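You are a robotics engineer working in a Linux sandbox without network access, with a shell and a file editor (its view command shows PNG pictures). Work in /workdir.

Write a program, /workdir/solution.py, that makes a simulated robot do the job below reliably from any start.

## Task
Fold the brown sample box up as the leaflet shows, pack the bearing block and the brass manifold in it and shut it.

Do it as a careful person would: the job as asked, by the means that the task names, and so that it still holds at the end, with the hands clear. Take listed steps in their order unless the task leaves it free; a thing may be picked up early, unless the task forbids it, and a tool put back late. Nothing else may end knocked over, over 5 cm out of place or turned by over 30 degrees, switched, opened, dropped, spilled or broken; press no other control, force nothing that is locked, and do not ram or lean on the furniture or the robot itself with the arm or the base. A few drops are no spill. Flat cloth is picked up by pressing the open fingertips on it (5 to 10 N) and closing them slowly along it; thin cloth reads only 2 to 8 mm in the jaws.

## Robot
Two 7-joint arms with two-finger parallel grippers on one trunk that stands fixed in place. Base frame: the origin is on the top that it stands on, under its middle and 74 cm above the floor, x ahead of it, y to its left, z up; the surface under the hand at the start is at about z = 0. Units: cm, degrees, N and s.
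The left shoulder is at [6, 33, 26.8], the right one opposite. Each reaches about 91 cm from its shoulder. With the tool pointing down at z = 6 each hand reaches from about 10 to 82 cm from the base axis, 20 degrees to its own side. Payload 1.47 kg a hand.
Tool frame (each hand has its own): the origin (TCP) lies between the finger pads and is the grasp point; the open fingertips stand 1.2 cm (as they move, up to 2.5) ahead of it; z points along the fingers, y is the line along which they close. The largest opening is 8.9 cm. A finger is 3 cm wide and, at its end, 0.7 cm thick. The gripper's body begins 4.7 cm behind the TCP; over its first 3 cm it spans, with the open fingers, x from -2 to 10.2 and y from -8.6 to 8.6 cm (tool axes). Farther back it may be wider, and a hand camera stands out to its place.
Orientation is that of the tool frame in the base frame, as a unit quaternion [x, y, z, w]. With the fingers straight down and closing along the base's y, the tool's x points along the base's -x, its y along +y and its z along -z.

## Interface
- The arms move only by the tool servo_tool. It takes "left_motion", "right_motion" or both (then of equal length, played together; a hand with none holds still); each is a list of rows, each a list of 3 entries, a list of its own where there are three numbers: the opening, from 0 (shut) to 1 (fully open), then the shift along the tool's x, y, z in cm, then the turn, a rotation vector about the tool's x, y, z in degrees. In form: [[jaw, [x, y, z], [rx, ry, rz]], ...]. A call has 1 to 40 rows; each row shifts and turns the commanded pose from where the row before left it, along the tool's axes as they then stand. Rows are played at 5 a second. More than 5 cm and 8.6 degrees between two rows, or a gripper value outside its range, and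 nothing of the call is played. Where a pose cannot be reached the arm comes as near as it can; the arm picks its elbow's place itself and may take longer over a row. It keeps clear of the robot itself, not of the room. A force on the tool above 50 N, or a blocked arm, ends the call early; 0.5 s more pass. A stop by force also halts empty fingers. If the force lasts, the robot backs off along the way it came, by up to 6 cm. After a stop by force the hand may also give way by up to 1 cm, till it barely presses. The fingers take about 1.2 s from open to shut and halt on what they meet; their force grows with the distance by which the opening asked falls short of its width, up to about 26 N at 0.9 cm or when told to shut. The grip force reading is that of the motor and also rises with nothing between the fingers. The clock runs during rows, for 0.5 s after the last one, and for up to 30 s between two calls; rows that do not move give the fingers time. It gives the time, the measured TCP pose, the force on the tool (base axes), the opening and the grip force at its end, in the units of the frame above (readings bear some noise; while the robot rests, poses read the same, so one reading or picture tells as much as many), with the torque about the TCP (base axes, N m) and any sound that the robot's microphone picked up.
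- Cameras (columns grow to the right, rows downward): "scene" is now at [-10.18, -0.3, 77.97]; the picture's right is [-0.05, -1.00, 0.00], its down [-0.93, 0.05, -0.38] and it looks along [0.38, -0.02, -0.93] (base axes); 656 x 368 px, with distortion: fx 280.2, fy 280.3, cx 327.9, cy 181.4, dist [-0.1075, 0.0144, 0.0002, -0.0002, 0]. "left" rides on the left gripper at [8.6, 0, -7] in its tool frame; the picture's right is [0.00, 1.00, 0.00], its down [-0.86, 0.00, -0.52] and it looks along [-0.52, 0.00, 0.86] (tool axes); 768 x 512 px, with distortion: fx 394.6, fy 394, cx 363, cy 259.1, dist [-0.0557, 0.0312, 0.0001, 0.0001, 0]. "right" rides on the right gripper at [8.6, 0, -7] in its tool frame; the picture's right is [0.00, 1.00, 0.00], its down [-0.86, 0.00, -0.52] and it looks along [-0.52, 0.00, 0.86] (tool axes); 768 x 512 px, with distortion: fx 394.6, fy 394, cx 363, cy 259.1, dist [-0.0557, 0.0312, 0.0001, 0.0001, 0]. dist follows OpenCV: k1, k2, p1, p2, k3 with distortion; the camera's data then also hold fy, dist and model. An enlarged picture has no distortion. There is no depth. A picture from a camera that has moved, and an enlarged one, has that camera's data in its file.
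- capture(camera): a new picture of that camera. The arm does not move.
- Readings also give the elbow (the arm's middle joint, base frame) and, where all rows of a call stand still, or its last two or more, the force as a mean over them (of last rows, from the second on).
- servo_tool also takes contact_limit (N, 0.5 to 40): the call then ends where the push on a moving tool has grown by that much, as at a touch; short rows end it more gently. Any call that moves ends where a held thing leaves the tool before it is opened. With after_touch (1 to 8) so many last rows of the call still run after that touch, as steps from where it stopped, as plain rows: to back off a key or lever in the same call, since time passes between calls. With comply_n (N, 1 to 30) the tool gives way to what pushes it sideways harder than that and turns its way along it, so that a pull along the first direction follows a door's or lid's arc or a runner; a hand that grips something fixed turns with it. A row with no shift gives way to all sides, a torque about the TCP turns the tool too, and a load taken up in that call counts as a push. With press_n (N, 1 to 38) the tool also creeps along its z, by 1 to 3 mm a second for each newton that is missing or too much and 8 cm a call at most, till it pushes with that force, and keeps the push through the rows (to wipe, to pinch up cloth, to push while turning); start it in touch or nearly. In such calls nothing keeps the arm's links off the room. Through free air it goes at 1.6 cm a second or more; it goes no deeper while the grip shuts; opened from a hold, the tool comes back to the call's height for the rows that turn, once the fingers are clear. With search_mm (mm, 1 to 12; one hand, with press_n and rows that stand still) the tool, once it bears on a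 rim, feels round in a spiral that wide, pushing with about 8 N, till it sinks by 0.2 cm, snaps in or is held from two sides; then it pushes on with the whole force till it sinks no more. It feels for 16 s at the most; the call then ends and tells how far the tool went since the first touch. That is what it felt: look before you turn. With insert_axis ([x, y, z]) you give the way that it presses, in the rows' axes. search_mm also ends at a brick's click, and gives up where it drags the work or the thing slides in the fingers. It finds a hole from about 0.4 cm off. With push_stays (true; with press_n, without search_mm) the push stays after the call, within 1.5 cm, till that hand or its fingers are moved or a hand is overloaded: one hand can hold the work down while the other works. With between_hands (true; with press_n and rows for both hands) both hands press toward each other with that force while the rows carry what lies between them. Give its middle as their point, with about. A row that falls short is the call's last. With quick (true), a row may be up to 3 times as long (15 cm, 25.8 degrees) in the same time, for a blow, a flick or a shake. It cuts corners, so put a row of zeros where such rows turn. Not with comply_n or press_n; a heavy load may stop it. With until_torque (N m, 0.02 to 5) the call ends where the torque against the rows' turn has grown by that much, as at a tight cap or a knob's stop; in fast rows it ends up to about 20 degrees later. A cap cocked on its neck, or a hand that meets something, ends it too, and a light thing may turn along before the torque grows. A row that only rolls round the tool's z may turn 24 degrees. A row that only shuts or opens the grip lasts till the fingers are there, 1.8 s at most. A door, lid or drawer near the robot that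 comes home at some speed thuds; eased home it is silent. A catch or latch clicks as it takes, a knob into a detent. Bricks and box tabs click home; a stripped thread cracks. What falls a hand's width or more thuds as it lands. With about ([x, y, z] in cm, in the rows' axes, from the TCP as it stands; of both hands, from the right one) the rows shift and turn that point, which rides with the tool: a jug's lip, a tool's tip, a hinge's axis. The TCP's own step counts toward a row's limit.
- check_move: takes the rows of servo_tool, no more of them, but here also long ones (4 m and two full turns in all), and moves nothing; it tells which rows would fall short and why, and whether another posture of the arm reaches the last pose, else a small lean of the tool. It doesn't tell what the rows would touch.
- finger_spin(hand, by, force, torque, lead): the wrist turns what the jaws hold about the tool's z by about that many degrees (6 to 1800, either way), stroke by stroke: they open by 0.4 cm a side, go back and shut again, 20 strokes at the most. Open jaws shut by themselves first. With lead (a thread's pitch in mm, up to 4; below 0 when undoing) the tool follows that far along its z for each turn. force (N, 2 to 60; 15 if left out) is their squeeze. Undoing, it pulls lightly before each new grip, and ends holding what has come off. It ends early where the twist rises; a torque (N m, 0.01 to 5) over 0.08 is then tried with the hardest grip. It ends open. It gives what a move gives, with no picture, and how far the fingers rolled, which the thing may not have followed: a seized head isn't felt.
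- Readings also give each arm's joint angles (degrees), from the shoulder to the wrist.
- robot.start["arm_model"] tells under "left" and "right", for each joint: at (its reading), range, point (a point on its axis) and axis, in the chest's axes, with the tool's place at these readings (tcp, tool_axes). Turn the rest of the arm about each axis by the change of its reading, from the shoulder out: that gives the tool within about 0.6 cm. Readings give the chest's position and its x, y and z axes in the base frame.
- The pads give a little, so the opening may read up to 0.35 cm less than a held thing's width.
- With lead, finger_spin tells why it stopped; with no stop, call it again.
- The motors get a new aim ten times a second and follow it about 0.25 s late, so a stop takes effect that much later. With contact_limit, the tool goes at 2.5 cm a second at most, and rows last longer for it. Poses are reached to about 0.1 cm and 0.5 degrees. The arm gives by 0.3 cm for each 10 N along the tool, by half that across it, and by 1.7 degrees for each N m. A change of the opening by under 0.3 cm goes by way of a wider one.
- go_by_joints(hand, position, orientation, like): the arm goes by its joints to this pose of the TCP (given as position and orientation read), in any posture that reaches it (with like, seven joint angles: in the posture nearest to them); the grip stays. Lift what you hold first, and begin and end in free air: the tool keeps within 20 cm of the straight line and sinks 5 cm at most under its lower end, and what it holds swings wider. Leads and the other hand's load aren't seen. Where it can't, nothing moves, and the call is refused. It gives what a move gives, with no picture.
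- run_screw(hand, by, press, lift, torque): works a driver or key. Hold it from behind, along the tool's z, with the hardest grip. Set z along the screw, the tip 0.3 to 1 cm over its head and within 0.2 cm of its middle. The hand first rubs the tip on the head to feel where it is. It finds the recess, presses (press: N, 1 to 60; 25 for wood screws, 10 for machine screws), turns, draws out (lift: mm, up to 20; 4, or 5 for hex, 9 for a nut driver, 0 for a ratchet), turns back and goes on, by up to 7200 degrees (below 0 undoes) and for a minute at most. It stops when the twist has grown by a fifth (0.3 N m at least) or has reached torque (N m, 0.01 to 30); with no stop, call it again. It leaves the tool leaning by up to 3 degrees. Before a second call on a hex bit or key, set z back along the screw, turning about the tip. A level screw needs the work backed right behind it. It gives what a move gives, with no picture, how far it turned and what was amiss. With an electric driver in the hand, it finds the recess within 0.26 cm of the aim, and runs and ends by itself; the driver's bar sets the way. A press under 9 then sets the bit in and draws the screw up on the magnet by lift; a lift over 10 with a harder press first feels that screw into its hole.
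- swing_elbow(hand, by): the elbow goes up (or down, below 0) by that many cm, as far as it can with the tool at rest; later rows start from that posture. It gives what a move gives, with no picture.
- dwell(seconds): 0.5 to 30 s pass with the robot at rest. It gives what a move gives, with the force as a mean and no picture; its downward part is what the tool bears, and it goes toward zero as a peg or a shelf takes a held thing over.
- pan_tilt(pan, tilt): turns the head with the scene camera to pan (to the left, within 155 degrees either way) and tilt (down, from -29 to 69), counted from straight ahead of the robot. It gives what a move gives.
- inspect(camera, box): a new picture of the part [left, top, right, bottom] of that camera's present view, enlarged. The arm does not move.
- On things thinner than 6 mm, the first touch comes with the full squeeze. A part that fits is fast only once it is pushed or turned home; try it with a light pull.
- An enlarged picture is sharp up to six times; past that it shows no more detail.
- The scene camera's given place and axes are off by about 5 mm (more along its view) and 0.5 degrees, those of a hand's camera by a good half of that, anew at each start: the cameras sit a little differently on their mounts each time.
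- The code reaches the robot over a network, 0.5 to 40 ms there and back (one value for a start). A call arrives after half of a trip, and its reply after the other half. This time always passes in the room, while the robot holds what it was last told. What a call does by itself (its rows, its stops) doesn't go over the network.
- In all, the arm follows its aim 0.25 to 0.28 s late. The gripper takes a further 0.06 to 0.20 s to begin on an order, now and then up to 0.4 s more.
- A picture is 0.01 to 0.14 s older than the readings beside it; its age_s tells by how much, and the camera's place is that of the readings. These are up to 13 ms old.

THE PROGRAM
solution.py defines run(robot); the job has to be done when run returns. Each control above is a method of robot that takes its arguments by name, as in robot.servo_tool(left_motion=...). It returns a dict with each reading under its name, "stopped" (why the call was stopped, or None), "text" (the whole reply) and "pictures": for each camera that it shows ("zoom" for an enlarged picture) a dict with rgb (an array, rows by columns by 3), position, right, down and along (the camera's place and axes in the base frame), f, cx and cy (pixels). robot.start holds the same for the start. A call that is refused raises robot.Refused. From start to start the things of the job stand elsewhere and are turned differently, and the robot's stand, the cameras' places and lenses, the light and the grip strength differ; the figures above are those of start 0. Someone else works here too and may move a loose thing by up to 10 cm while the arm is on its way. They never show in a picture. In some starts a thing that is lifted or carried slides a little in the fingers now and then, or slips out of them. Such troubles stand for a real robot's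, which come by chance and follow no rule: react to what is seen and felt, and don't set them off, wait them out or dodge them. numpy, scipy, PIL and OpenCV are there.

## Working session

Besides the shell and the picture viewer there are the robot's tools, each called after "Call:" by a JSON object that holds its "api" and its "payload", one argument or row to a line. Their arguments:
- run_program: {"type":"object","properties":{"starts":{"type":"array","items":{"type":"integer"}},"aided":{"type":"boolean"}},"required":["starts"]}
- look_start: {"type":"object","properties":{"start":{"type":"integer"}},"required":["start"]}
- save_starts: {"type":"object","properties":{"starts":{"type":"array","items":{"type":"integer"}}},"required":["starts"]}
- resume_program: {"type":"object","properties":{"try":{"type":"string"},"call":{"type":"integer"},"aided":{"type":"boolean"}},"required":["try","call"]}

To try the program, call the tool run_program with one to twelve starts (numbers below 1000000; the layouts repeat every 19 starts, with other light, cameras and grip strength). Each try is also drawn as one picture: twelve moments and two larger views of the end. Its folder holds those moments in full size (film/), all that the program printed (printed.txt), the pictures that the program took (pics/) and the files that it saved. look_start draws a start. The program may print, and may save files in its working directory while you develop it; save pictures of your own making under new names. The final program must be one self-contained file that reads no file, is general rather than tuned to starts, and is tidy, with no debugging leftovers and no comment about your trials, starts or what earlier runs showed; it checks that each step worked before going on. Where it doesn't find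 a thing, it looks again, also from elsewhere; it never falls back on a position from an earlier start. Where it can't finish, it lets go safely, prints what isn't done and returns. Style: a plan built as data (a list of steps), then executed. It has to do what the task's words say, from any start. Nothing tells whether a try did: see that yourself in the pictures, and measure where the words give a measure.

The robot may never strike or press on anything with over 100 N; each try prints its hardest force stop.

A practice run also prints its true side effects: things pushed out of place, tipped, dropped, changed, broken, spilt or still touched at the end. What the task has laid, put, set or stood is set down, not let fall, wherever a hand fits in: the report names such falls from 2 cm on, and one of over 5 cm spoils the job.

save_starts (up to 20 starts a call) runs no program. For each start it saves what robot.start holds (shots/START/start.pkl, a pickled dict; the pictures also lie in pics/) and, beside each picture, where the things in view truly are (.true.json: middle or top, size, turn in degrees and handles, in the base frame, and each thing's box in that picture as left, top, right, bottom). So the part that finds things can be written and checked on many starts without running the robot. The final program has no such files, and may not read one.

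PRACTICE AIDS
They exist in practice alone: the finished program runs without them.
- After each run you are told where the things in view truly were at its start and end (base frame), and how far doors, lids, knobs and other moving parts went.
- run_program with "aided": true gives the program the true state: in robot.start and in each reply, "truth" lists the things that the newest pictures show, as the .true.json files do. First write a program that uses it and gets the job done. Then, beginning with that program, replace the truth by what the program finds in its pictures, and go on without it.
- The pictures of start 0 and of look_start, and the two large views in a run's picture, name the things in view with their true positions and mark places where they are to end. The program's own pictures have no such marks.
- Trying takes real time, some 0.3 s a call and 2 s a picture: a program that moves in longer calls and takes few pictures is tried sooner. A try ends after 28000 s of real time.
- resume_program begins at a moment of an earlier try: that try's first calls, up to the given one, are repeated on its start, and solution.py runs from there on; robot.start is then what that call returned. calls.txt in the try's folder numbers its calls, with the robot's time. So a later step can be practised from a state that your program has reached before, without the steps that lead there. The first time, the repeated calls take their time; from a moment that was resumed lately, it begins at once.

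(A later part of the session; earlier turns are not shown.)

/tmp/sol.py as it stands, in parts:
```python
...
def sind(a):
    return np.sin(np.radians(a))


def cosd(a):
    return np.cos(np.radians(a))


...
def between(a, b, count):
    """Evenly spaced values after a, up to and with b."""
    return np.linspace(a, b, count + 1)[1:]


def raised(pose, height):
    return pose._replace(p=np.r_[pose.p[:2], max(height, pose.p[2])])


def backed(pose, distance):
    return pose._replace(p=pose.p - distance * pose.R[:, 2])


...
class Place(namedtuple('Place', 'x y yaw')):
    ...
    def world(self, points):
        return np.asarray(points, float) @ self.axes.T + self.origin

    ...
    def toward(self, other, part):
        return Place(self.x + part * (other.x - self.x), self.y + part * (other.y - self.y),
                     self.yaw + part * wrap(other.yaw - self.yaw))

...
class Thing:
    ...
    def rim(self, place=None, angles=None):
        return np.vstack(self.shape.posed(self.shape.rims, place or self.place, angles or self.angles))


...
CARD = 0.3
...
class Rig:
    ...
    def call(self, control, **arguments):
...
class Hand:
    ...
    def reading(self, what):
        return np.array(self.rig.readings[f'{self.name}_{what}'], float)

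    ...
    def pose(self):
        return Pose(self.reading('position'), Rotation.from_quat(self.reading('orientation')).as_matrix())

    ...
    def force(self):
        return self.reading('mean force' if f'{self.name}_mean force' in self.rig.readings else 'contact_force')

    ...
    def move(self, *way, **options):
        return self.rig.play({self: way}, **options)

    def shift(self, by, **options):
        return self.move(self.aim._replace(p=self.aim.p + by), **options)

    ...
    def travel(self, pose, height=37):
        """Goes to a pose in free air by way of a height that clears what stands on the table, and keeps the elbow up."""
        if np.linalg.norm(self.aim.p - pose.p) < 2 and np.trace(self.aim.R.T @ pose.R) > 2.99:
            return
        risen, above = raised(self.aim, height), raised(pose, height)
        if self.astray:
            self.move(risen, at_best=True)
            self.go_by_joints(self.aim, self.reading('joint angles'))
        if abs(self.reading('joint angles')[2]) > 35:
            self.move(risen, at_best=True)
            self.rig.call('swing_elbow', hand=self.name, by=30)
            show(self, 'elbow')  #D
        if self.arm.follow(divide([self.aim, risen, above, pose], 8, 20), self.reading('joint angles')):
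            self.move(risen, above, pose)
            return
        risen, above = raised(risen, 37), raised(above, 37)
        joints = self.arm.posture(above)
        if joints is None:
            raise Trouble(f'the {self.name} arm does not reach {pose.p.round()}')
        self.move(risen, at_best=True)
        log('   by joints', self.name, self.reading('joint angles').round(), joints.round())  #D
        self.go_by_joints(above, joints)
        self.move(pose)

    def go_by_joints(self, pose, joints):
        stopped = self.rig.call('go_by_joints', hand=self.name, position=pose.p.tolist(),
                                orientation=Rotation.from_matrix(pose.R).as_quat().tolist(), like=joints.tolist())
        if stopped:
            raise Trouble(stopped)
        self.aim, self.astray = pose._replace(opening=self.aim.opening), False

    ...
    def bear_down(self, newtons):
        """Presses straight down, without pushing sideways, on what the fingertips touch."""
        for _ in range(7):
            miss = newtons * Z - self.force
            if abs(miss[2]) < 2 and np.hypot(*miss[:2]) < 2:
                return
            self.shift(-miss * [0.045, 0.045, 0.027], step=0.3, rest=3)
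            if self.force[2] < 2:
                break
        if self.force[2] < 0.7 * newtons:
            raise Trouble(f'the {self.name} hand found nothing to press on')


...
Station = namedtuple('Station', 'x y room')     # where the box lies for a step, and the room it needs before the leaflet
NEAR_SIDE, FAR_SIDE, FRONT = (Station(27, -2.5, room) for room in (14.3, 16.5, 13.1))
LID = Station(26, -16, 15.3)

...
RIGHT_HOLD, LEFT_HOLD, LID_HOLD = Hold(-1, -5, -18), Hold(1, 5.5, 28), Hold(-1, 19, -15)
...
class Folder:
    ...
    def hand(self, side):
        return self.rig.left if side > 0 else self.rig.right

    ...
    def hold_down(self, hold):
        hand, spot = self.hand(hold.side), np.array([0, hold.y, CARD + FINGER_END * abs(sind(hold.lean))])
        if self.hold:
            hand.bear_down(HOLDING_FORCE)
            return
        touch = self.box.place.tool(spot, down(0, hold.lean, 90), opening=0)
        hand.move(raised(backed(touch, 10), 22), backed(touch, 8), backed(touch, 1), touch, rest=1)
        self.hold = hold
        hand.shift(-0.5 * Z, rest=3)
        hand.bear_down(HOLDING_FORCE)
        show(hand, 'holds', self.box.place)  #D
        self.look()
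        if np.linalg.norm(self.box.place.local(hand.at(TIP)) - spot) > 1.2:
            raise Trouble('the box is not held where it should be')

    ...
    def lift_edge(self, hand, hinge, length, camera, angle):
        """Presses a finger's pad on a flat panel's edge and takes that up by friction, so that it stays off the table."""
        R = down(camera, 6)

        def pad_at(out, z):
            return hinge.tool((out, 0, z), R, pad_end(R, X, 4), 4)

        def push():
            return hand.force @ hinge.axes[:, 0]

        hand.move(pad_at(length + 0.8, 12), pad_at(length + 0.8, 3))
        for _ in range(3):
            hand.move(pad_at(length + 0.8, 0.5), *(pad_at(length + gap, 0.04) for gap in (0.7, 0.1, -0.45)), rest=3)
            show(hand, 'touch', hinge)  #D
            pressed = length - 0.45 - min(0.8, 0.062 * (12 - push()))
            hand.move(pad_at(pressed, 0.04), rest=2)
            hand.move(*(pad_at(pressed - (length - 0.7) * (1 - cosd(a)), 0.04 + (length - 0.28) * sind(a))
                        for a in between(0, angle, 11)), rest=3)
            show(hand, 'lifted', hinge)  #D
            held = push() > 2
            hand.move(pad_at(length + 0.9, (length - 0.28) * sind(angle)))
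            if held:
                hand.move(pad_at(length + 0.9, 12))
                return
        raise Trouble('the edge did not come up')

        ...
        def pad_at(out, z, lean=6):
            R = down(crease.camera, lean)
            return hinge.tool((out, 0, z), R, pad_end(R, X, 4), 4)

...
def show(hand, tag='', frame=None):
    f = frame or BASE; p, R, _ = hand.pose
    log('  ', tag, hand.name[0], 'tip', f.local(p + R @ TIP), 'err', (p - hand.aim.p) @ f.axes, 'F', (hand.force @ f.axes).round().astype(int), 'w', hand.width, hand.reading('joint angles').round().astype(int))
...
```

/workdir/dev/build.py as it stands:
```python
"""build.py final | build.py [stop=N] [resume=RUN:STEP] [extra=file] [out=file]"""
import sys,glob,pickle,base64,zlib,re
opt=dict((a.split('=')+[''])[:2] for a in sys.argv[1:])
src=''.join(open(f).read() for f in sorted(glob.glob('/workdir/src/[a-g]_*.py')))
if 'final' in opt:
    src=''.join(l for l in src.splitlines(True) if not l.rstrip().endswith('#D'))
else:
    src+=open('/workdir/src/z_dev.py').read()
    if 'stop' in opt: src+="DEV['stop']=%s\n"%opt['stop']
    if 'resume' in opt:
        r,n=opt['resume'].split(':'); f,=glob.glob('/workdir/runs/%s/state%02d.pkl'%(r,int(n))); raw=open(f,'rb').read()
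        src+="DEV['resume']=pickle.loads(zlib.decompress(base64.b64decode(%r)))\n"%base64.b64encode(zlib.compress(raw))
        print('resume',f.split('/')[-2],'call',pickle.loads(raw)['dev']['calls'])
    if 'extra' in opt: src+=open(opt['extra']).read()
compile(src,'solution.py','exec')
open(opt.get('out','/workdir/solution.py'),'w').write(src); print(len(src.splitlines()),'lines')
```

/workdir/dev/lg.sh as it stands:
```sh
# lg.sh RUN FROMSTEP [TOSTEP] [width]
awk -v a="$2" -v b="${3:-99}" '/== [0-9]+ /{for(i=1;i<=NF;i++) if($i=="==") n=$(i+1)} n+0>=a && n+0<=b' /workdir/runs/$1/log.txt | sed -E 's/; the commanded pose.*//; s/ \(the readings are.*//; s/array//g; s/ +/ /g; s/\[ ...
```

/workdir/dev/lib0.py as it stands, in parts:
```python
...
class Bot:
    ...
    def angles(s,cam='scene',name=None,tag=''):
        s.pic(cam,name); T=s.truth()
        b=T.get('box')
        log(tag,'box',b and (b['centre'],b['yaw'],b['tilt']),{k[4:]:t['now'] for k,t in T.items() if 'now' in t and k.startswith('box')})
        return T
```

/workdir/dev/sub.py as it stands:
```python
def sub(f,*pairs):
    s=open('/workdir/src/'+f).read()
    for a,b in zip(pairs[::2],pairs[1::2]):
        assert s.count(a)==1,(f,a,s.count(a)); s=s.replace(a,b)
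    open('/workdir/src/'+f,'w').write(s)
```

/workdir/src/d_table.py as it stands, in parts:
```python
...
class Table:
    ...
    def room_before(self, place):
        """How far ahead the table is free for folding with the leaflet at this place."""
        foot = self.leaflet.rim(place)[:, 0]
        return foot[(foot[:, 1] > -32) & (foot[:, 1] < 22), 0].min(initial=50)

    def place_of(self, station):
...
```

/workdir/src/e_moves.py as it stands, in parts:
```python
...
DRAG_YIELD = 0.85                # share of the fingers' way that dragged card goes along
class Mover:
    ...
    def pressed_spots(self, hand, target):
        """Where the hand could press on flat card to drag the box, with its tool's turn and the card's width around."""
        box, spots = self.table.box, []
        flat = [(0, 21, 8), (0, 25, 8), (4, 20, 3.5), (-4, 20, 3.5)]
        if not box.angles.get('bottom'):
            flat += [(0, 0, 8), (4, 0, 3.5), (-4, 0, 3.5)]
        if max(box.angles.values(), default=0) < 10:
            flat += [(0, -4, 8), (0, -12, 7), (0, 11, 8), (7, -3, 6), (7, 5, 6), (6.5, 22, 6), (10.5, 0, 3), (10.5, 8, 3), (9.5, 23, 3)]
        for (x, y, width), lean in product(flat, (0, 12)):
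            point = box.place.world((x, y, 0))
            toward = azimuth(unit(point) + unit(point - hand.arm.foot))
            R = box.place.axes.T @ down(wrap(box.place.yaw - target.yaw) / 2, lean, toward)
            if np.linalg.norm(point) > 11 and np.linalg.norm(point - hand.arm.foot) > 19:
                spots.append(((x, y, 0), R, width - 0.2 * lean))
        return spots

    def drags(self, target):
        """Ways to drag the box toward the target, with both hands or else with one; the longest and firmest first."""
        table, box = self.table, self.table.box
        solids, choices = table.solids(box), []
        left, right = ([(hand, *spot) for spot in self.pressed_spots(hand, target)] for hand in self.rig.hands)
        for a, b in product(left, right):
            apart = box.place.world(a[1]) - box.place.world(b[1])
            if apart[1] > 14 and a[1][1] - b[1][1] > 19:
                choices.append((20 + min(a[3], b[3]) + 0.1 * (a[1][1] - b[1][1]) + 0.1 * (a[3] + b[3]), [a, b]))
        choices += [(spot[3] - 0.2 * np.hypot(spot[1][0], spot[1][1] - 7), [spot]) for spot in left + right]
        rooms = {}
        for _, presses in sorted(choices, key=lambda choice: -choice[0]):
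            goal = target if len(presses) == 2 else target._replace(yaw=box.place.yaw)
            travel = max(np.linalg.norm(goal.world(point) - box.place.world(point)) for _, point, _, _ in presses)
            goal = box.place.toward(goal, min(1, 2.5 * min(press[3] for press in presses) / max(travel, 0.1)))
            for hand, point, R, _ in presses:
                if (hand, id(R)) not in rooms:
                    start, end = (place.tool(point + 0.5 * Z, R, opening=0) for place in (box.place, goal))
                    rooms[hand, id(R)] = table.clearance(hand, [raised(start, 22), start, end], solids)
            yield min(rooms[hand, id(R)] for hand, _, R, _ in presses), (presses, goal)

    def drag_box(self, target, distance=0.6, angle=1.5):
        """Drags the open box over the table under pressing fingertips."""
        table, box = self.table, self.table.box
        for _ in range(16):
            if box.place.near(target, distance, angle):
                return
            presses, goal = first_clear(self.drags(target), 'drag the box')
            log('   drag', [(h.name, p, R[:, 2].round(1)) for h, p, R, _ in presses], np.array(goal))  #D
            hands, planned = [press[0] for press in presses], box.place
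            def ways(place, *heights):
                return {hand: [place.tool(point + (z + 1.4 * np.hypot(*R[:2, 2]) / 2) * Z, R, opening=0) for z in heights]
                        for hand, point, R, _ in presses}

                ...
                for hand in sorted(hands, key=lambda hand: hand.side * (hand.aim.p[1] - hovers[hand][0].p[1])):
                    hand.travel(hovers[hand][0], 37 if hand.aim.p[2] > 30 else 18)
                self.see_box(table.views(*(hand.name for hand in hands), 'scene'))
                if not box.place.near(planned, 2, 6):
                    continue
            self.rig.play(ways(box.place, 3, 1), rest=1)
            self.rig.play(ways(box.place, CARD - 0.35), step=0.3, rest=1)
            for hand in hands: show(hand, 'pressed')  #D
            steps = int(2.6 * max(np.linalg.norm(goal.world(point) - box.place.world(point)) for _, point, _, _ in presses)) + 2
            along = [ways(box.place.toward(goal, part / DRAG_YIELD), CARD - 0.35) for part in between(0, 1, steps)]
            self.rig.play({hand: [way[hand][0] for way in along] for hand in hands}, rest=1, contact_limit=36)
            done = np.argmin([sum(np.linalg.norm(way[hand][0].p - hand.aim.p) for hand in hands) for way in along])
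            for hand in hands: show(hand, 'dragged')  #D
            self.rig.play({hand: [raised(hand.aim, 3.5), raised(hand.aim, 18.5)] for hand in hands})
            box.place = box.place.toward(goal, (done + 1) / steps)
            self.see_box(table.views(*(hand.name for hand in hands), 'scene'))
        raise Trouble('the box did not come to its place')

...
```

```bash
cd /workdir; cat > /tmp/p.py <<'E'
exec(open('dev/sub.py').read())
sub('e_moves.py',
'''        """Where the hand could press on flat card to drag the box, with its tool's turn and the card's width around."""
        box, spots = self.table.box, []
        flat = [(0, 21, 8), (0, 25, 8), (4, 20, 3.5), (-4, 20, 3.5)]
        if not box.angles.get('bottom'):
            flat += [(0, 0, 8), (4, 0, 3.5), (-4, 0, 3.5)]
        if max(box.angles.values(), default=0) < 10:
            flat += [(0, -4, 8), (0, -12, 7), (0, 11, 8), (7, -3, 6), (7, 5, 6), (6.5, 22, 6), (10.5, 0, 3), (10.5, 8, 3), (9.5, 23, 3)]
''','''        """Where the hand could press on flat card to drag the box, with its tool's turn and the card's width around.

        The bottom is left out, as it judders under a finger.
        """
        box, spots = self.table.box, []
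        flat = [(0, 21, 8), (0, 27, 7), (4, 20, 3.5), (-4, 20, 3.5)]
        if not box.angles.get('bottom'):
            flat += [(0, 12.3, 7)]
        if box.angles.get('front', 0) < 10:
            flat += [(0, -12.3, 7), (0, -16, 6), (4.5, -12.3, 4), (4.5, -16, 4)]
        if max(box.angles.values(), default=0) < 10:
            flat += [(6, 11.5, 5), (6.5, 22, 6), (9.5, 23, 3)] + [(10.8, y, 3.5) for y in (-10, -5, 0, 5, 10)]
''',
"a[1][1] - b[1][1] > 19:","a[1][1] - b[1][1] > 14:",
"distance=0.6, angle=1.5","distance=0.6, angle=2",
"""            steps = int(2.6 * max(np.linalg.norm(goal.world(point) - box.place.world(point)) for _, point, _, _ in presses)) + 2
            along = [ways(box.place.toward(goal, part / DRAG_YIELD), CARD - 0.35) for part in between(0, 1, steps)]
""","""            travel = max(0.3, *(np.linalg.norm(goal.world(point) - box.place.world(point)) for _, point, _, _ in presses))
            steps = int(2.5 * travel) + 2
            along = [ways(box.place.toward(goal, part), CARD - 0.35) for part in between(0, (1 + 0.25 / travel) / DRAG_YIELD, steps)]
""",
"contact_limit=36","contact_limit=30")
sub('d_table.py',
"""        foot = self.leaflet.rim(place)[:, 0]
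        return foot[(foot[:, 1] > -32) & (foot[:, 1] < 22), 0].min(initial=50)
""","""        x, y, z = self.leaflet.rim(place)[:, 0].T
        return (x - 0.58 * z)[(y > -32) & (y < 22) & (z < 9)].min(initial=50)
""")
sub('c_arm.py',
"""        if abs(self.reading('joint angles')[2]) > 35:
            self.move(risen, at_best=True)
            self.rig.call('swing_elbow', hand=self.name, by=30)
            show(self, 'elbow')  #D
""","""        if abs(self.reading('joint angles')[2]) > 35:
            self.move(risen, at_best=True)
            self.raise_elbow()
""",
"""    def go_by_joints(self, pose, joints):
""","""    def raise_elbow(self):
        if abs(self.reading('joint angles')[2]) > 35:
            self.rig.call('swing_elbow', hand=self.name, by=30)
            show(self, 'elbow')  #D

    def settle(self, pose):
        \"\"\"Goes to the pose and returns by how much the tool has stayed short of it.\"\"\"
        self.move(pose, rest=2)
        return pose.p - self.pose.p

    def go_by_joints(self, pose, joints):
""",
"""        for _ in range(7):
            miss = newtons * Z - self.force
            if abs(miss[2]) < 2 and np.hypot(*miss[:2]) < 2:
                return
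            self.shift(-miss * [0.045, 0.045, 0.027], step=0.3, rest=3)
            if self.force[2] < 2:
                break
""","""        for _ in range(9):
            miss = newtons * Z - self.force
            if abs(miss[2]) < 3 and np.hypot(*miss[:2]) < 2.5:
                return
            self.shift(np.clip(-miss * [0.04, 0.04, 0.022], -0.3, 0.3), step=0.3, rest=3)
            show(self, 'bear')  #D
""")
sub('f_fold.py',
"(14.3, 16.5, 13.1)","(14.5, 17.2, 13.1)","LID = Station(26, -16, 15.3)","LID = Station(26, -16, 15.9)",
"""        hand.move(raised(backed(touch, 10), 22), backed(touch, 8), backed(touch, 1), touch, rest=1)
        self.hold = hold
        hand.shift(-0.5 * Z, rest=3)
""","""        hand.move(raised(backed(touch, 10), 22), backed(touch, 6))
        if hold != LEFT_HOLD:
            hand.raise_elbow()
        hand.move(backed(touch, 2), backed(touch, 0.7), touch, rest=3)
        self.hold = hold
""",
"""        for _ in range(3):
            hand.move(pad_at(length + 0.8, 0.5), *(pad_at(length + gap, 0.04) for gap in (0.7, 0.1, -0.45)), rest=3)
            show(hand, 'touch', hinge)  #D
            pressed = length - 0.45 - min(0.8, 0.062 * (12 - push()))
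            hand.move(pad_at(pressed, 0.04), rest=2)
            hand.move(*(pad_at(pressed - (length - 0.7) * (1 - cosd(a)), 0.04 + (length - 0.28) * sind(a))
                        for a in between(0, angle, 11)), rest=3)
""","""        for height, newtons in ((0.04, 12), (-0.03, 14), (0.1, 14), (-0.1, 16)):
            hand.move(pad_at(length + 0.8, 1))
            low = height + np.clip(hand.settle(pad_at(length + 0.7, 0.35))[2], -0.2, 0.2)
            hand.move(*(pad_at(length + gap, low) for gap in (0.6, 0.1, -0.45)), rest=3)
            show(hand, 'touch %.2f' % low, hinge)  #D
            pressed = length - 0.45 - min(0.8, 0.062 * (newtons - push()))
            hand.move(pad_at(pressed, low), rest=2)
            hand.move(*(pad_at(pressed - (length - 0.7) * (1 - cosd(a)), low + (length - 0.28) * sind(a))
                        for a in between(0, angle, 11)), rest=3)
""")
E
python /tmp/p.py; python dev/build.py out=/tmp/sol.py; (timeout 500 python dev/dry.py 1 | tail -1 | cut -c1-300) & (timeout 500 python dev/dry.py 0 | tail -1 | cut -c1-300); wait; ls /tmp/dry; grep -h -E "drag|TROUBLE" /tmp/dry/log0.txt /tmp/dry/log1.txt | grep -v dragged | sed -E 's/array//g; s/ +/ /g' | cut -c1-150
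```

```text
1730 lines
   unreached in steps [4, 5, 9, 17, 22]
   unreached in steps [4, 9, 17]
log.txt
log0.txt
log1.txt
log10.txt
log11.txt
log13.txt
log14.txt
log16.txt
log2.txt
log5.txt
log6.txt
log7.txt
log8.txt
log9.txt
 74 drag [('left', (10.8, -5, 0), ([ 0., 0., -1.]))] [11.88 10.3 1.72]
 90 drag [('left', (10.8, 5, 0), ([ 0., 0., -1.])), ('right', (0, -16, 0), ([ 0., 0., -1.]))] [18.45 4.74 0.97]
 105 drag [('left', (6, 11.5, 0), ([ 0., 0., -1.])), ('right', (0, -16, 0), ([ 0., 0., -1.]))] [27. -2.5 -0. ]
 445 drag [('left', (0, 27, 0), ([ 0., 0., -1.])), ('right', (0, 12.3, 0), ([ 0., 0., -1.]))] [ 26. -16. -0.]
 58 drag [('left', (9.5, 23, 0), ([ 0., 0., -1.])), ('right', (10.8, 5, 0), ([-0.2, -0.1, -1. ]))] [ 2.56 -15.26 -7.76]
 71 drag [('left', (6.5, 22, 0), ([ 0., 0., -1.])), ('right', (10.8, 5, 0), ([ 0., 0., -1.]))] [ 10.2 -11.16 -5.26]
 83 drag [('left', (0, 21, 0), ([ 0., 0., -1.])), ('right', (10.8, 0, 0), ([ 0., 0., -1.]))] [17.69 -7.14 -2.82]
 96 drag [('left', (0, 21, 0), ([ 0., 0., -1.])), ('right', (4.5, -12.3, 0), ([-0.2, -0. , -1. ]))] [21. -5.36 -1.74]
 105 drag [('left', (0, 27, 0), ([-0.2, -0. , -1. ])), ('right', (0, -12.3, 0), ([-0.2, -0. , -1. ]))] [26.34 -2.5 0. ]
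 187 drag [('left', (0, 21, 0), ([ 0., 0., -1.])), ('right', (0, -12.3, 0), ([ 0., 0., -1.]))] [23.64 -2.5 0. ]
 306 drag [('left', (0, 21, 0), ([ 0., 0., -1.])), ('right', (0, -12.3, 0), ([ 0., 0., -1.]))] [27. -2.5 0. ]
 503 drag [('left', (0, 27, 0), ([ 0., 0., -1.])), ('right', (0, 12.3, 0), ([ 0., 0., -1.]))] [ 24.94 -16. 0. ]
```

```bash
cd /workdir; python dev/build.py
```

```text
1730 lines
```

Call:
{"api": "run_program", "payload": {
  "starts": [13,1,6,0],
  "aided": true
}}

```text
start 13: the program ran to its end; ended at 964 s after 526 calls; force stops 2, the hardest at 50 N; side effects: none; picture: runs/066_start13/film.png
truly, at the start (base frame, cm): brown sample box middle [15.6, -2.5, 0.2], turned 7.0 degrees; bearing block middle [56.1, -35.2, 0.9], turned -60.0 degrees; brown sample box inside top [15.6, -2.4, 0.3], turned 7.0 degrees; brass manifold middle [26.1, 29.0, 0.9], turned -147.0 degrees; leaflet middle [44.9, 3.0, 13.3], turned -92.0 degrees; brown sample box right back ear middle [25.6, 9.5, 0.2], turned to 0.0 degrees (shut 90.0, open 0.0); stapler arm middle [39.5, -30.9, 4.1], turned to -0.0 degrees (shut 0.0, open 9.0); brown sample box right side middle [26.9, -1.1, 0.2], turned to -0.0 degrees (shut 90.0, open 0.0); brown sample box right front ear middle [28.2, -11.8, 0.2], turned to -0.0 degrees (shut 90.0, open 0.0); brown sample box right lid wing middle [23.1, 20.2, 0.2], turned to 0.0 degrees (shut 90.0, open 0.0); stapler middle [39.5, -31.0, 1.6], turned 77.0 degrees; brown sample box back wall middle [14.2, 8.3, 0.2], turned to -0.0 degrees (shut 90.0, open 0.0); brown sample box inner wall middle [17.7, -19.5, 0.2], turned to -0.0 degrees (shut 90.0, open 0.0); brown sample box wall top middle [17.3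, -16.5, 0.2], turned to -0.0 degrees (shut 90.0, open 0.0); brown sample box front wall middle [16.9, -13.4, 0.2], turned to -0.0 degrees (shut 90.0, open 0.0); brown sample box lid middle [12.9, 18.6, 0.2], turned to 0.0 degrees (shut 90.0, open 0.0)
truly, at the end (base frame, cm): brown sample box middle [23.8, -16.5, 0.2], turned 0.0 degrees; brown sample box wall top middle [23.9, -24.3, 5.7], turned to 83.9 degrees (shut 90.0, open 0.0); stapler arm middle [39.7, -30.7, 4.1], turned to -0.0 degrees (shut 0.0, open 9.0)
truly, parts that move: brown sample box right back ear turns from 90 (shut) to 0 (open) degrees: 0 at the start, -19.6 to 147.8 on the way, 89.5 at the end; stapler arm turns from 0 (shut) to 9 (open) degrees: -0 at the start, -0 to 8.5 on the way, -0 at the end; brown sample box right side turns from 90 (shut) to 0 (open) degrees: -0 at the start, -0 to 143.4 on the way, 90.1 at the end; brown sample box right front ear turns from 90 (shut) to 0 (open) degrees: -0 at the start, -19.6 to 148.4 on the way, 89.6 at the end; brown sample box right lid wing turns from 90 (shut) to 0 (open) degrees: 0 at the start, 0 to 156.4 on the way, 92 at the end; brown sample box back wall turns from 90 (shut) to 0 (open) degrees: -0 at the start, -0 to 90.5 on the way, 87.7 at the end; brown sample box inner wall turns from 90 (shut) to 0 (open) degrees: -0 at the start, -0 to 110.6 on the way, 95.3 at the end; brown sample box wall top turns from 90 (shut) to 0 (open) degrees: -0 at the start, -0 to 97 on the way, 83.9 at the end

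start 1: the program ran to its end; ended at 505 s after 326 calls; force stops 2, the hardest at 65 N; side effects: none; picture: runs/066_start1/film.png
truly, at the start (base frame, cm): brown sample box middle [-0.3, -16.4, 0.2], turned -9.0 degrees; bearing block middle [50.4, -42.5, 0.9], turned -180.0 degrees; brown sample box inside top [-0.3, -16.2, 0.3], turned -9.0 degrees; brass manifold middle [28.7, 32.1, 0.9], turned -148.0 degrees; stapler arm middle [34.5, -35.9, 4.1], turned to -0.0 degrees (shut 0.0, open 9.0); leaflet middle [33.0, -0.2, 13.3], turned -94.0 degrees; stapler middle [34.5, -36.0, 1.6], turned 77.0 degrees
truly, at the end (base frame, cm): brown sample box middle [27.5, -2.4, 0.2], turned 0.0 degrees; bearing block middle [50.4, -42.5, 0.9], turned -180.0 degrees; brown sample box inside top [27.5, -2.2, 0.3], turned 0.0 degrees; brass manifold middle [29.8, 41.8, 0.9], turned -102.0 degrees; brown sample box left front ear middle [21.2, -10.4, 3.4], turned to 85.7 degrees (shut 90.0, open 0.0); brown sample box right front ear middle [33.4, -10.4, 3.2], turned to 86.6 degrees (shut 90.0, open 0.0); brown sample box front wall middle [27.4, -13.3, 0.2], turned to 0.0 degrees (shut 90.0, open 0.0); brown sample box wall top middle [27.4, -16.4, 0.2], turned to 0.5 degrees (shut 90.0, open 0.0); brown sample box inner wall middle [27.4, -19.4, 0.2], turned to -0.0 degrees (shut 90.0, open 0.0); brown sample box right side middle [36.4, -2.4, 2.9], turned to 84.4 degrees (shut 90.0, open 0.0); brown sample box left side middle [18.4, -2.3, 2.9], turned to 80.4 degrees (shut 90.0, open 0.0); brown sample box lid flap middle [27.6, 28.9, 0.2], turned to 0.1 degrees (shut 90.0, open 0.0); brown sample box lid middle [27.6, 19.0, 0.2],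 turned to -0.0 degrees (shut 90.0, open 0.0); brown sample box right back ear middle [33.5, 5.6, 3.2], turned to 85.9 degrees (shut 90.0, open 0.0); leaflet middle [50.2, -0.1, 13.3], turned -90.0 degrees; brown sample box right lid wing middle [37.9, 19.3, 0.2], turned to 0.3 degrees (shut 90.0, open 0.0)
truly, parts that move: stapler arm turns from 0 (shut) to 9 (open) degrees: -0 at the start, -0 to -0 on the way, -0 at the end; brown sample box right lid wing turns from 90 (shut) to 0 (open) degrees: 0 at the start, 0 to 0.4 on the way, 0.3 at the end; brown sample box lid flap turns from 90 (shut) to 0 (open) degrees: 0 at the start, 0 to 0.1 on the way, 0.1 at the end; brown sample box lid turns from 90 (shut) to 0 (open) degrees: 0 at the start, -0.4 to 0 on the way, -0 at the end; brown sample box right back ear turns from 90 (shut) to 0 (open) degrees: 0 at the start, -16.8 to 147.5 on the way, 85.9 at the end; brown sample box back wall turns from 90 (shut) to 0 (open) degrees: -0 at the start, -0 to 0.4 on the way, 0 at the end; brown sample box left lid wing turns from 90 (shut) to 0 (open) degrees: 0 at the start, 0 to 0.3 on the way, 0.2 at the end; brown sample box right side turns from 90 (shut) to 0 (open) degrees: -0 at the start, -0.1 to 142.4 on the way, 84.4 at the end

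start 6: the program ran to its end; ended at 102 s after 58 calls; force stops 0; side effects: none; picture: runs/066_start6/film.png
truly, at the start (base frame, cm): brown sample box middle [24.7, 29.7, 0.2], turned -36.0 degrees; bearing block middle [36.7, -20.9, 0.9], turned 55.0 degrees; brown sample box inside top [24.8, 29.8, 0.3], turned -36.0 degrees; brass manifold middle [58.8, 42.0, 0.9], turned -41.0 degrees; leaflet middle [46.1, 9.1, 13.3], turned -133.0 degrees; brown sample box right front ear middle [27.8, 14.3, 0.2], turned to -0.0 degrees (shut 90.0, open 0.0); brown sample box right side middle [34.0, 23.0, 0.2], turned to -0.0 degrees (shut 90.0, open 0.0); brown sample box lid middle [37.1, 47.0, 0.2], turned to 0.0 degrees (shut 90.0, open 0.0); brown sample box lid flap middle [42.9, 55.1, 0.2], turned to 0.0 degrees (shut 90.0, open 0.0); brown sample box left lid wing middle [28.9, 53.3, 0.2], turned to 0.0 degrees (shut 90.0, open 0.0); brown sample box right lid wing middle [45.7, 41.3, 0.2], turned to 0.0 degrees (shut 90.0, open 0.0); brown sample box back wall middle [31.1, 38.6, 0.2], turned to -0.0 degrees (shut 90.0, open 0.0); stapler arm middle [20.3, -14.4, 4.1], turned to -0.0 degrees (shut 0.0, open 9.0); brown sample box front wall middle [18.4, 20.8, 0.2], turned to -0.0 degrees (shut 90.0, open 0.0); brown sample box wall top middle [16.6, 18.3, 0.2], turned to -0.0 degrees (shut 90.0, open 0.0); brown sample box right back ear middle [40.3, 31.8, 0.2], turned to 0.0 degrees (shut 90.0, open 0.0)
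truly, at the end (base frame, cm): brown sample box middle [24.7, 29.7, 0.2], turned -36.0 degrees; bearing block middle [26.2, -34.5, 0.9], turned 102.0 degrees; brown sample box inside top [24.8, 29.8, 0.3], turned -36.0 degrees
truly, parts that move: brown sample box right front ear turns from 90 (shut) to 0 (open) degrees: -0 at the start, -0 to -0 on the way, -0 at the end; brown sample box right side turns from 90 (shut) to 0 (open) degrees: -0 at the start, -0 to -0 on the way, -0 at the end; brown sample box lid turns from 90 (shut) to 0 (open) degrees: 0 at the start, 0 to 0 on the way, 0 at the end; brown sample box lid flap turns from 90 (shut) to 0 (open) degrees: 0 at the start, 0 to 0 on the way, 0 at the end; brown sample box left lid wing turns from 90 (shut) to 0 (open) degrees: 0 at the start, 0 to 0 on the way, 0 at the end; brown sample box right lid wing turns from 90 (shut) to 0 (open) degrees: 0 at the start, 0 to 0 on the way, 0 at the end; brown sample box back wall turns from 90 (shut) to 0 (open) degrees: -0 at the start, -0 to -0 on the way, -0 at the end; stapler arm turns from 0 (shut) to 9 (open) degrees: -0 at the start, -0 to -0 on the way, -0 at the end

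start 0: the program ran to its end; ended at 1123 s after 606 calls; force stops 2, the hardest at 58 N; side effects: none; picture: runs/066_start0/film.png
truly, at the start (base frame, cm): brown sample box middle [4.8, 15.9, 0.2], turned 2.0 degrees; bearing block middle [50.9, -12.7, 0.9], turned 148.0 degrees; brown sample box inside top [4.8, 16.0, 0.3], turned 2.0 degrees; brass manifold middle [23.6, 24.3, 0.9], turned 85.0 degrees; leaflet middle [39.2, 28.6, 13.3], turned -89.0 degrees; stapler arm middle [34.5, -10.9, 4.1], turned to -0.0 degrees (shut 0.0, open 9.0); stapler middle [34.5, -11.0, 1.6], turned 77.0 degrees; notebook middle [45.0, 71.0, 0.7], turned -82.0 degrees; brown sample box right front ear middle [16.6, 5.6, 0.2], turned to -0.0 degrees (shut 90.0, open 0.0); brown sample box right side middle [16.2, 16.3, 0.2], turned to -0.0 degrees (shut 90.0, open 0.0); brown sample box right lid wing middle [14.3, 37.9, 0.2], turned to 0.0 degrees (shut 90.0, open 0.0); brown sample box right back ear middle [15.8, 27.1, 0.2], turned to 0.0 degrees (shut 90.0, open 0.0)
truly, at the end (base frame, cm): brown sample box middle [17.9, -17.1, 0.2], turned 2.0 degrees; leaflet middle [39.4, 28.9, 13.3], turned -90.0 degrees; brown sample box wall top middle [18.2, -24.9, 5.7], turned to 83.2 degrees (shut 90.0, open 0.0)
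truly, parts that move: stapler arm turns from 0 (shut) to 9 (open) degrees: -0 at the start, -0 to -0 on the way, -0 at the end; brown sample box right front ear turns from 90 (shut) to 0 (open) degrees: -0 at the start, -20.6 to 147.9 on the way, 89.6 at the end; brown sample box right side turns from 90 (shut) to 0 (open) degrees: -0 at the start, -0.1 to 143.7 on the way, 90 at the end; brown sample box right lid wing turns from 90 (shut) to 0 (open) degrees: 0 at the start, 0 to 160.5 on the way, 94.3 at the end; brown sample box right back ear turns from 90 (shut) to 0 (open) degrees: 0 at the start, -20.6 to 147.6 on the way, 89.5 at the end; brown sample box inner wall turns from 90 (shut) to 0 (open) degrees: -0 at the start, -0 to 110.7 on the way, 96 at the end; brown sample box front wall turns from 90 (shut) to 0 (open) degrees: -0 at the start, -0.1 to 90.5 on the way, 89.5 at the end; brown sample box back wall turns from 90 (shut) to 0 (open) degrees: -0 at the start, -0.1 to 90.5 on the way, 87.7 at the end
```

View /workdir/runs/066_start13/film.png

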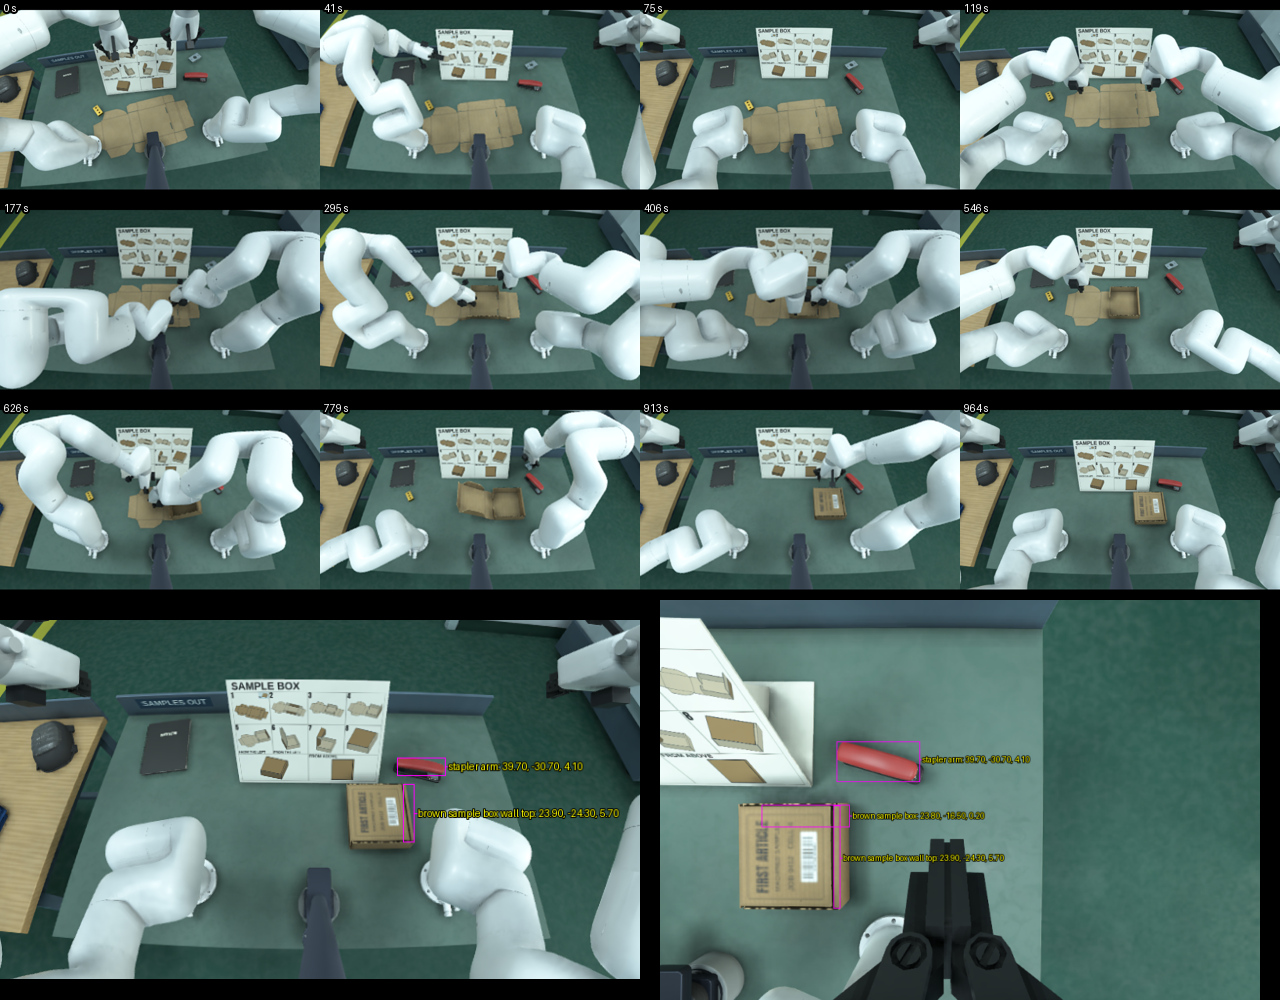

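```bash
cd /workdir; sh dev/lg.sh 066_start13 0 99 130 | grep -E "==|TROUBLE|>>" | cut -c1-110 | grep -v -E "== ([0-2]|[6-8]) "; sh dev/lg.sh 066_start13 22 99 130 | tail -n +2
```

```text
 43 >> stopped in row 2 (left hand): F changed by as much as was asked
 67 >> heard: thud | stopped in row 9 (right hand): F passed its limit at 50 N
 67 TROUBLE stopped in row 9 (right hand): F passed its limit at 50 N
 68 >> stopped in row 1 (right hand): F changed by as much as was asked
 90 >> stopped in row 4 (left hand): F changed by as much as was asked
 92 == 3 lay the blank out call 64 real 178
 138 == 4 fold up the near side wall call 104 real 307
 198 == 5 fold up the far side wall call 139 real 457
 307 == 9 fold in the near front ear call 191 real 751
 331 == 10 fold in the near back ear call 199 real 823
 350 >> stopped in row 3 (right hand): F passed its limit at 50 N
 350 TROUBLE stopped in row 3 (right hand): F passed its limit at 50 N
 398 == 11 straighten the near side wall call 239 real 993
 408 == 12 fold up the front wall call 245 real 1023
 465 == 13 roll the inner wall over the ears call 274 real 1179
 493 == 14 click the tabs home call 281 real 1258
 525 >> heard: click, click
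 530 == 15 fold the back wall call 302 real 1363
 605 == 16 fold the far wing call 341 real 1561
 656 == 17 fold the near wing call 370 real 1701
 694 == 18 fold the flap call 391 real 1802
 731 == 19 set the box on its bottom call 409 real 1884
 763 == 20 pack the bearing block call 425 real 1938
 790 >> stopped in row 4 (right hand): F changed by as much as was asked
 792 == 21 pack the manifold call 436 real 1996
 838 == 22 shut the box call 456 real 2080
 901 == 23 push the box aside call 491 real 2230
 918 == 24 put back what was moved call 499 real 2257
 934 >> stopped in row 4 (right hand): F changed by as much as was asked
 964 == 25 take the hands away call 526 real 2327
 844 elbow l tip [23.16 -19.28 19.67] err [0.1 0.02 -0.03] F [1 -1 0] w 4.56 [174 -11 -102 122 -6 37 -15]
 845 by joints left [149. -11. -74. 103. -6. 61. -14.] [42. -38. 1. 127. 0. 91. 134.]
 850 <91> box (26.5 -16.1 0.7) err 0.02 -0.24 -0.3 f=106 l=-3 sh 1.00
 850 <91> box (26.5 -16.1 0.7) err 0.02 -0.24 -0.3 f=103 sh 1.00
 868 swung l tip [1.01 2.5 8.56] err [0. 0.02 0.01] F [0 1 1] w 0.01 [175 -20 -115 137 -22 17 77]
 868 swung r tip [0.95 -10.95 3.34] err [-0.05 -0.04 0.03] F [-1 1 1] w 0.0 [49 -43 -95 168 -5 42 -30]
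 875 [92r] fl=56 l=67 b=85 fbe=89 nbe=89
 879 tucked l tip [1.02 4.01 5.76] err [0.03 0.03 0.08] F [0 2 3] w 8.97 [175 -26 -126 143 -56 -4 98]
 879 tucked r tip [1.06 -6.65 6.51] err [0.06 -0.06 0.04] F [1 -2 -1] w 0.0 [35 -44 -36 178 -7 38 11]
 879 [94r] fl=115
 881 lowered l tip [1.07 3.9 5.2] err [0.06 -0.03 0.32] F [-1 1 7] w 8.79 [172 -30 -116 137 -51 16 96]
 881 lowered r tip [1.03 -7.06 6.47] err [0.03 -0.07 -0.06] F [0 -3 -2] w 0.0 [33 -45 -43 178 -6 39 4]
 883 [96r] fl=94 l=79 b=87
 888 pressed l tip [1.03 4.04 4.88] err [0.02 0.08 0.01] F [0 0 0] w 8.65 [173 -30 -117 137 -51 16 96]
 888 pressed r tip [1. -5. 5.98] err [0. -0.11 0.06] F [0 0 0] w 0.0 [38 -41 -35 178 -3 34 12]
 898 elbow l tip [27.33 -3.09 19.66] err [-0.04 0.08 -0.07] F [0 0 0] w 8.65 [65 -23 -11 147 13 38 46]
 901 [98l] fl=88 l=92
 901 <99> box (26.5 -16.2 0.4) err -0.04 0.30 0.4 f=86 fl=88 b=111 l=104 sh 1.00
 901 <99> box (26.5 -16.2 0.5) err -0.01 0.31 0.5 f=71 sh 0.99
 901 == 23 push the box aside call 491 real 2230
 901 push right [24. -16. 0.49] [-1. -0.01 0.] [0. 0. -1.]
 906 by joints right [-3. -51. -6. 133. -4. 98. 82.] [29. -21. -1. 114. -0. 86. -152.]
 918 <101> box (23.9 -16.1 0.5) err 0.14 0.38 0.5 sh 0.84
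 918 == 24 put back what was moved call 499 real 2257
 924 <102> stapler (40.6 -34.0 28.6) err -0.13 -0.16 -0.4 sh 0.84
 924 carry stapler right [39.57 -31.03 73.95] lift 7 3 z [0. 0. -1.]
 934 >> stopped in row 4 (right hand): F changed by as much as was asked
 934 set r tip [39.57 -31.01 0.18] err [0. 0. 0.] F [0 0 -3] w 3.82 [-1 1 4 156 0 22 -71]
 937 <103> stapler (39.6 -30.9 73.7) err 0.04 -0.05 -0.3 sh 0.85
 937 slide left [-2. 20. 13.14] [-0.17 -0.94 -0.3] [-0.47 0.34 -0.81] [45.05 3.35 -1.23]
 944 by joints left [52. -80. -18. 130. -40. 100. 27.] [-24. 22. -0. 84. 61. 117. 94.]
 949 <104> leaflet (55.3 3.3 0.0) err 0.13 0.43 0.0 sh 1.00
 958 <105> leaflet (45.6 3.3 -0.1) err 0.19 0.30 0.9 sh 1.00
 964 == 25 take the hands away call 526 real 2327
 964 PRINT The box is folded, packed and shut.
 964 END call 526 real 2327
```

```bash
cd /workdir; sh dev/lg.sh 066_start13 1 2 140 | tail -n +4; echo; sh dev/lg.sh 066_start13 10 10 130 | head -24; echo; sh dev/lg.sh 066_start6 1 3 140
```

```text
 25 elbow r tip [57.48 -17.02 41.45] err [-0.04 -0.02 -0.01] F [0 0 0] w 0.0 [-31 -18 44 107 6 55 14]
 30 elbow l tip [57.46 17.07 41.39] err [-0.06 0.06 -0.08] F [0 1 0] w 0.0 [-9 -14 27 107 -4 55 20]
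 36 <6> leaflet (45.1 3.3 -1.3) err 0.16 0.34 0.7 sh 1.00
 43 >> stopped in row 2 (left hand): F changed by as much as was asked
 46 <7> leaflet (55.3 3.3 -0.0) err 0.12 0.43 -0.0 sh 1.00
 53 == 2 clear the work area call 35 real 99
 59 <8> stapler (39.6 -31.0 76.3) err 0.14 0.03 -0.7 sh 0.98
 59 carry stapler right [40. -34. 28.95] lift 7 3 z [0. 0. -1.]
 67 >> heard: thud | stopped in row 9 (right hand): F passed its limit at 50 N
 67 TROUBLE stopped in row 9 (right hand): F passed its limit at 50 N
 67 l tip [19.7 41.89 43.44] err [0. 0. 0.] F [1 0 0] w 0.01 [-20 -62 -6 134 7 80 -24]
 67 r tip [20.01 -34.78 2.9] err [0. 0. 0.] F [0 -1 2] w 3.53 [1 -4 -3 155 -1 28 -30]
 68 >> stopped in row 1 (right hand): F changed by as much as was asked
 75 <11> stapler (40.4 -34.2 27.8) err 0.85 -3.21 -49.2 
 81 <12> manifold (25.9 29.2 32.4) err -0.24 0.20 -0.6 sh 1.00
 81 carry manifold left [32. 42. 33.23] lift 7 3 z [-0.22 -0.14 -0.97]
 90 >> stopped in row 4 (left hand): F changed by as much as was asked
 90 set l tip [33.5 42.96 0.65] err [0. 0. 0.] F [0 0 -2] w 3.17 [-46 2 24 151 3 42 8]
 92 <13> manifold (31.9 42.3 32.9) err -0.17 0.22 -0.1 sh 1.00

 331 == 10 fold in the near back ear call 199 real 823
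 336 elbow l tip [27.16 7.64 19.8] err [-0.04 -0.12 -0.05] F [0 0 0] w 0.01 [55 -47 -18 163 12 43 32]
 339 <47> box (27.2 -2.6 0.3) err 0.02 0.12 0.3 nbe=-11 sh 1.00
 339 <47> box (27.2 -2.6 0.3) err 0.02 0.12 0.3 sh 1.00
 344 elbow r tip [27.22 -9.34 6.14] err [-0.02 0.09 -0.07] F [0 0 -1] w 0.01 [68 -24 -30 170 7 20 32]
 347 bear r tip [27.28 -7.39 0.3] err [0.05 0.2 0.1] F [-8 -9 29] w 0.01 [122 -7 -71 164 52 7 -1]
 349 bear r tip [27.14 -7.5 0.31] err [0.2 0.37 0.12] F [2 0 12] w 0.01 [121 -8 -70 165 52 6 -1]
 350 >> stopped in row 3 (right hand): F passed its limit at 50 N
 350 TROUBLE stopped in row 3 (right hand): F passed its limit at 50 N
 350 l tip [0.07 29.46 24.91] err [0. 0. 0.] F [0 -1 0] w 0.01 [11 -54 4 150 3 83 102]
 350 r tip [-0.09 -4.91 0.32] err [0. 0. 0.] F [-3 -5 12] w 0.01 [121 -8 -70 165 52 6 -1]
 358 <49> box (27.2 -2.5 0.3) err 0.05 0.17 0.3 sh 1.00
 358 <49> box (27.2 -2.5 0.3) err 0.05 0.17 0.3 sh 1.00
 365 bear r tip [27.32 -7.46 0.32] err [0.04 0.07 0.12] F [-2 -3 8] w 0.01 [95 -3 -42 163 62 10 -8]
 367 bear r tip [27.33 -7.44 0.28] err [0.13 0.17 0.38] F [-4 -5 21] w 0.01 [96 -2 -43 162 65 10 -10]
 368 bear r tip [27.33 -7.44 0.28] err [0.26 0.37 0.57] F [-1 -4 25] w 0.01 [96 -2 -42 162 67 10 -13]
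 370 bear r tip [27.32 -7.44 0.27] err [0.3 0.5 0.68] F [-1 0 25] w 0.01 [96 -2 -42 162 68 10 -14]
 371 bear r tip [27.32 -7.44 0.27] err [0.35 0.52 0.78] F [-3 -2 30] w 0.01 [96 -2 -43 162 68 10 -14]
 372 bear r tip [27.32 -7.44 0.28] err [0.46 0.58 0.78] F [0 1 27] w 0.01 [96 -2 -42 162 69 10 -15]
 374 bear r tip [27.32 -7.44 0.28] err [0.47 0.55 0.85] F [0 1 27] w 0.01 [96 -2 -42 162 69 10 -15]
 375 bear r tip [27.33 -7.44 0.28] err [0.47 0.52 0.92] F [1 0 31] w 0.01 [96 -2 -42 162 70 10 -15]
 375 holds r tip [0.06 -4.92 0.28] err [0.47 0.52 0.92] F [1 0 31] w 0.01 [96 -2 -42 162 70 10 -15]
 375 <50> box (27.3 -2.4 0.4) err 0.08 0.19 0.4 sh 1.00
 375 <50> box (27.3 -2.4 0.4) err 0.08 0.19 0.4 sh 1.00

 21 == 1 move the leaflet away call 19 real 50
 21 leaflet to [67.25 10.19 -44.98] 44.31704112816674
 21 slide right [3.5 -20. 22.67] [-0.35 0.71 -0.61] [0.35 0.71 0.61] [67.25 10.19 -44.98]
 26 elbow l tip [57.51 17.16 41.66] err [-0.01 0.15 0.2] F [0 0 -1] w 0.0 [-30 -17 44 107 4 56 14]
 30 elbow r tip [57.46 -16.95 41.86] err [-0.05 0.05 0.4] F [1 0 0] w 0.0 [-30 -17 43 106 4 56 14]
 34 <6> leaflet (46.1 8.8 -43.1) err -0.01 -0.34 -0.1 sh 0.95
 46 <7> leaflet (67.4 10.2 -44.4) err 0.11 -0.25 0.6 sh 0.92
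 50 == 2 clear the work area call 34 real 98
 57 <8> stapler (20.1 -14.8 31.7) err -0.11 -0.26 -0.3 sh 1.00
 57 carry stapler left [68. 42. 77.62] lift 7 11 z [0. 0. -1.]
 76 set l tip [68. 42.01 0.21] err [0. 0.01 0.08] F [-1 -2 2] w 3.8 [-150 -62 123 84 55 65 41]
 78 <9> stapler (68.2 42.0 78.0) err 0.17 -0.17 -0.0 sh 1.00
 82 elbow l tip [67.77 42.19 34.4] err [-0.24 0.19 -0.15] F [1 1 0] w 5.99 [-176 -52 120 25 48 113 59]
 83 by joints left [-176. -52. 120. 25. 48. 113. 59.] [53. 26. 0. 63. 19. 85. -72.]
 90 <10> bearing block (36.6 -20.6 55.5) err -0.13 0.34 0.5 sh 1.00
 90 carry bearing block left [26. -34. 100.16] lift 7 4 z [0.06 -0.34 -0.94]
 99 >> stopped in row 1 (left hand): the held thing left the tool
 99 TROUBLE what was held slipped from the fingers
 99 l tip [37.79 -51.65 2.42] err [0. 0. 0.] F [0 1 -1] w 0.0 [83 46 -12 89 22 27 -22]
 99 r tip [45.46 -55.22 43.69] err [0. 0. 0.] F [1 0 0] w 0.01 [-24 -62 -5 133 9 80 -27]
 102 TROUBLE go_by_joints was refused: it found no way there; nothing moved
 102 l tip [36.02 -49.96 34.56] err [-0.29 0.22 -0.13] F [-2 2 -6] w 0.0 [84 27 -18 65 12 70 -13]
 102 r tip [45.52 -55.28 44.03] err [0.05 -0.07 0.33] F [3 -1 7] w 0.01 [-24 -62 -5 133 9 81 -27]
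 102 PRINT Not done: clear the work area; lay the blank out; fold up the near side wall; fold up the far side w
 102 END call 58 real 199
```

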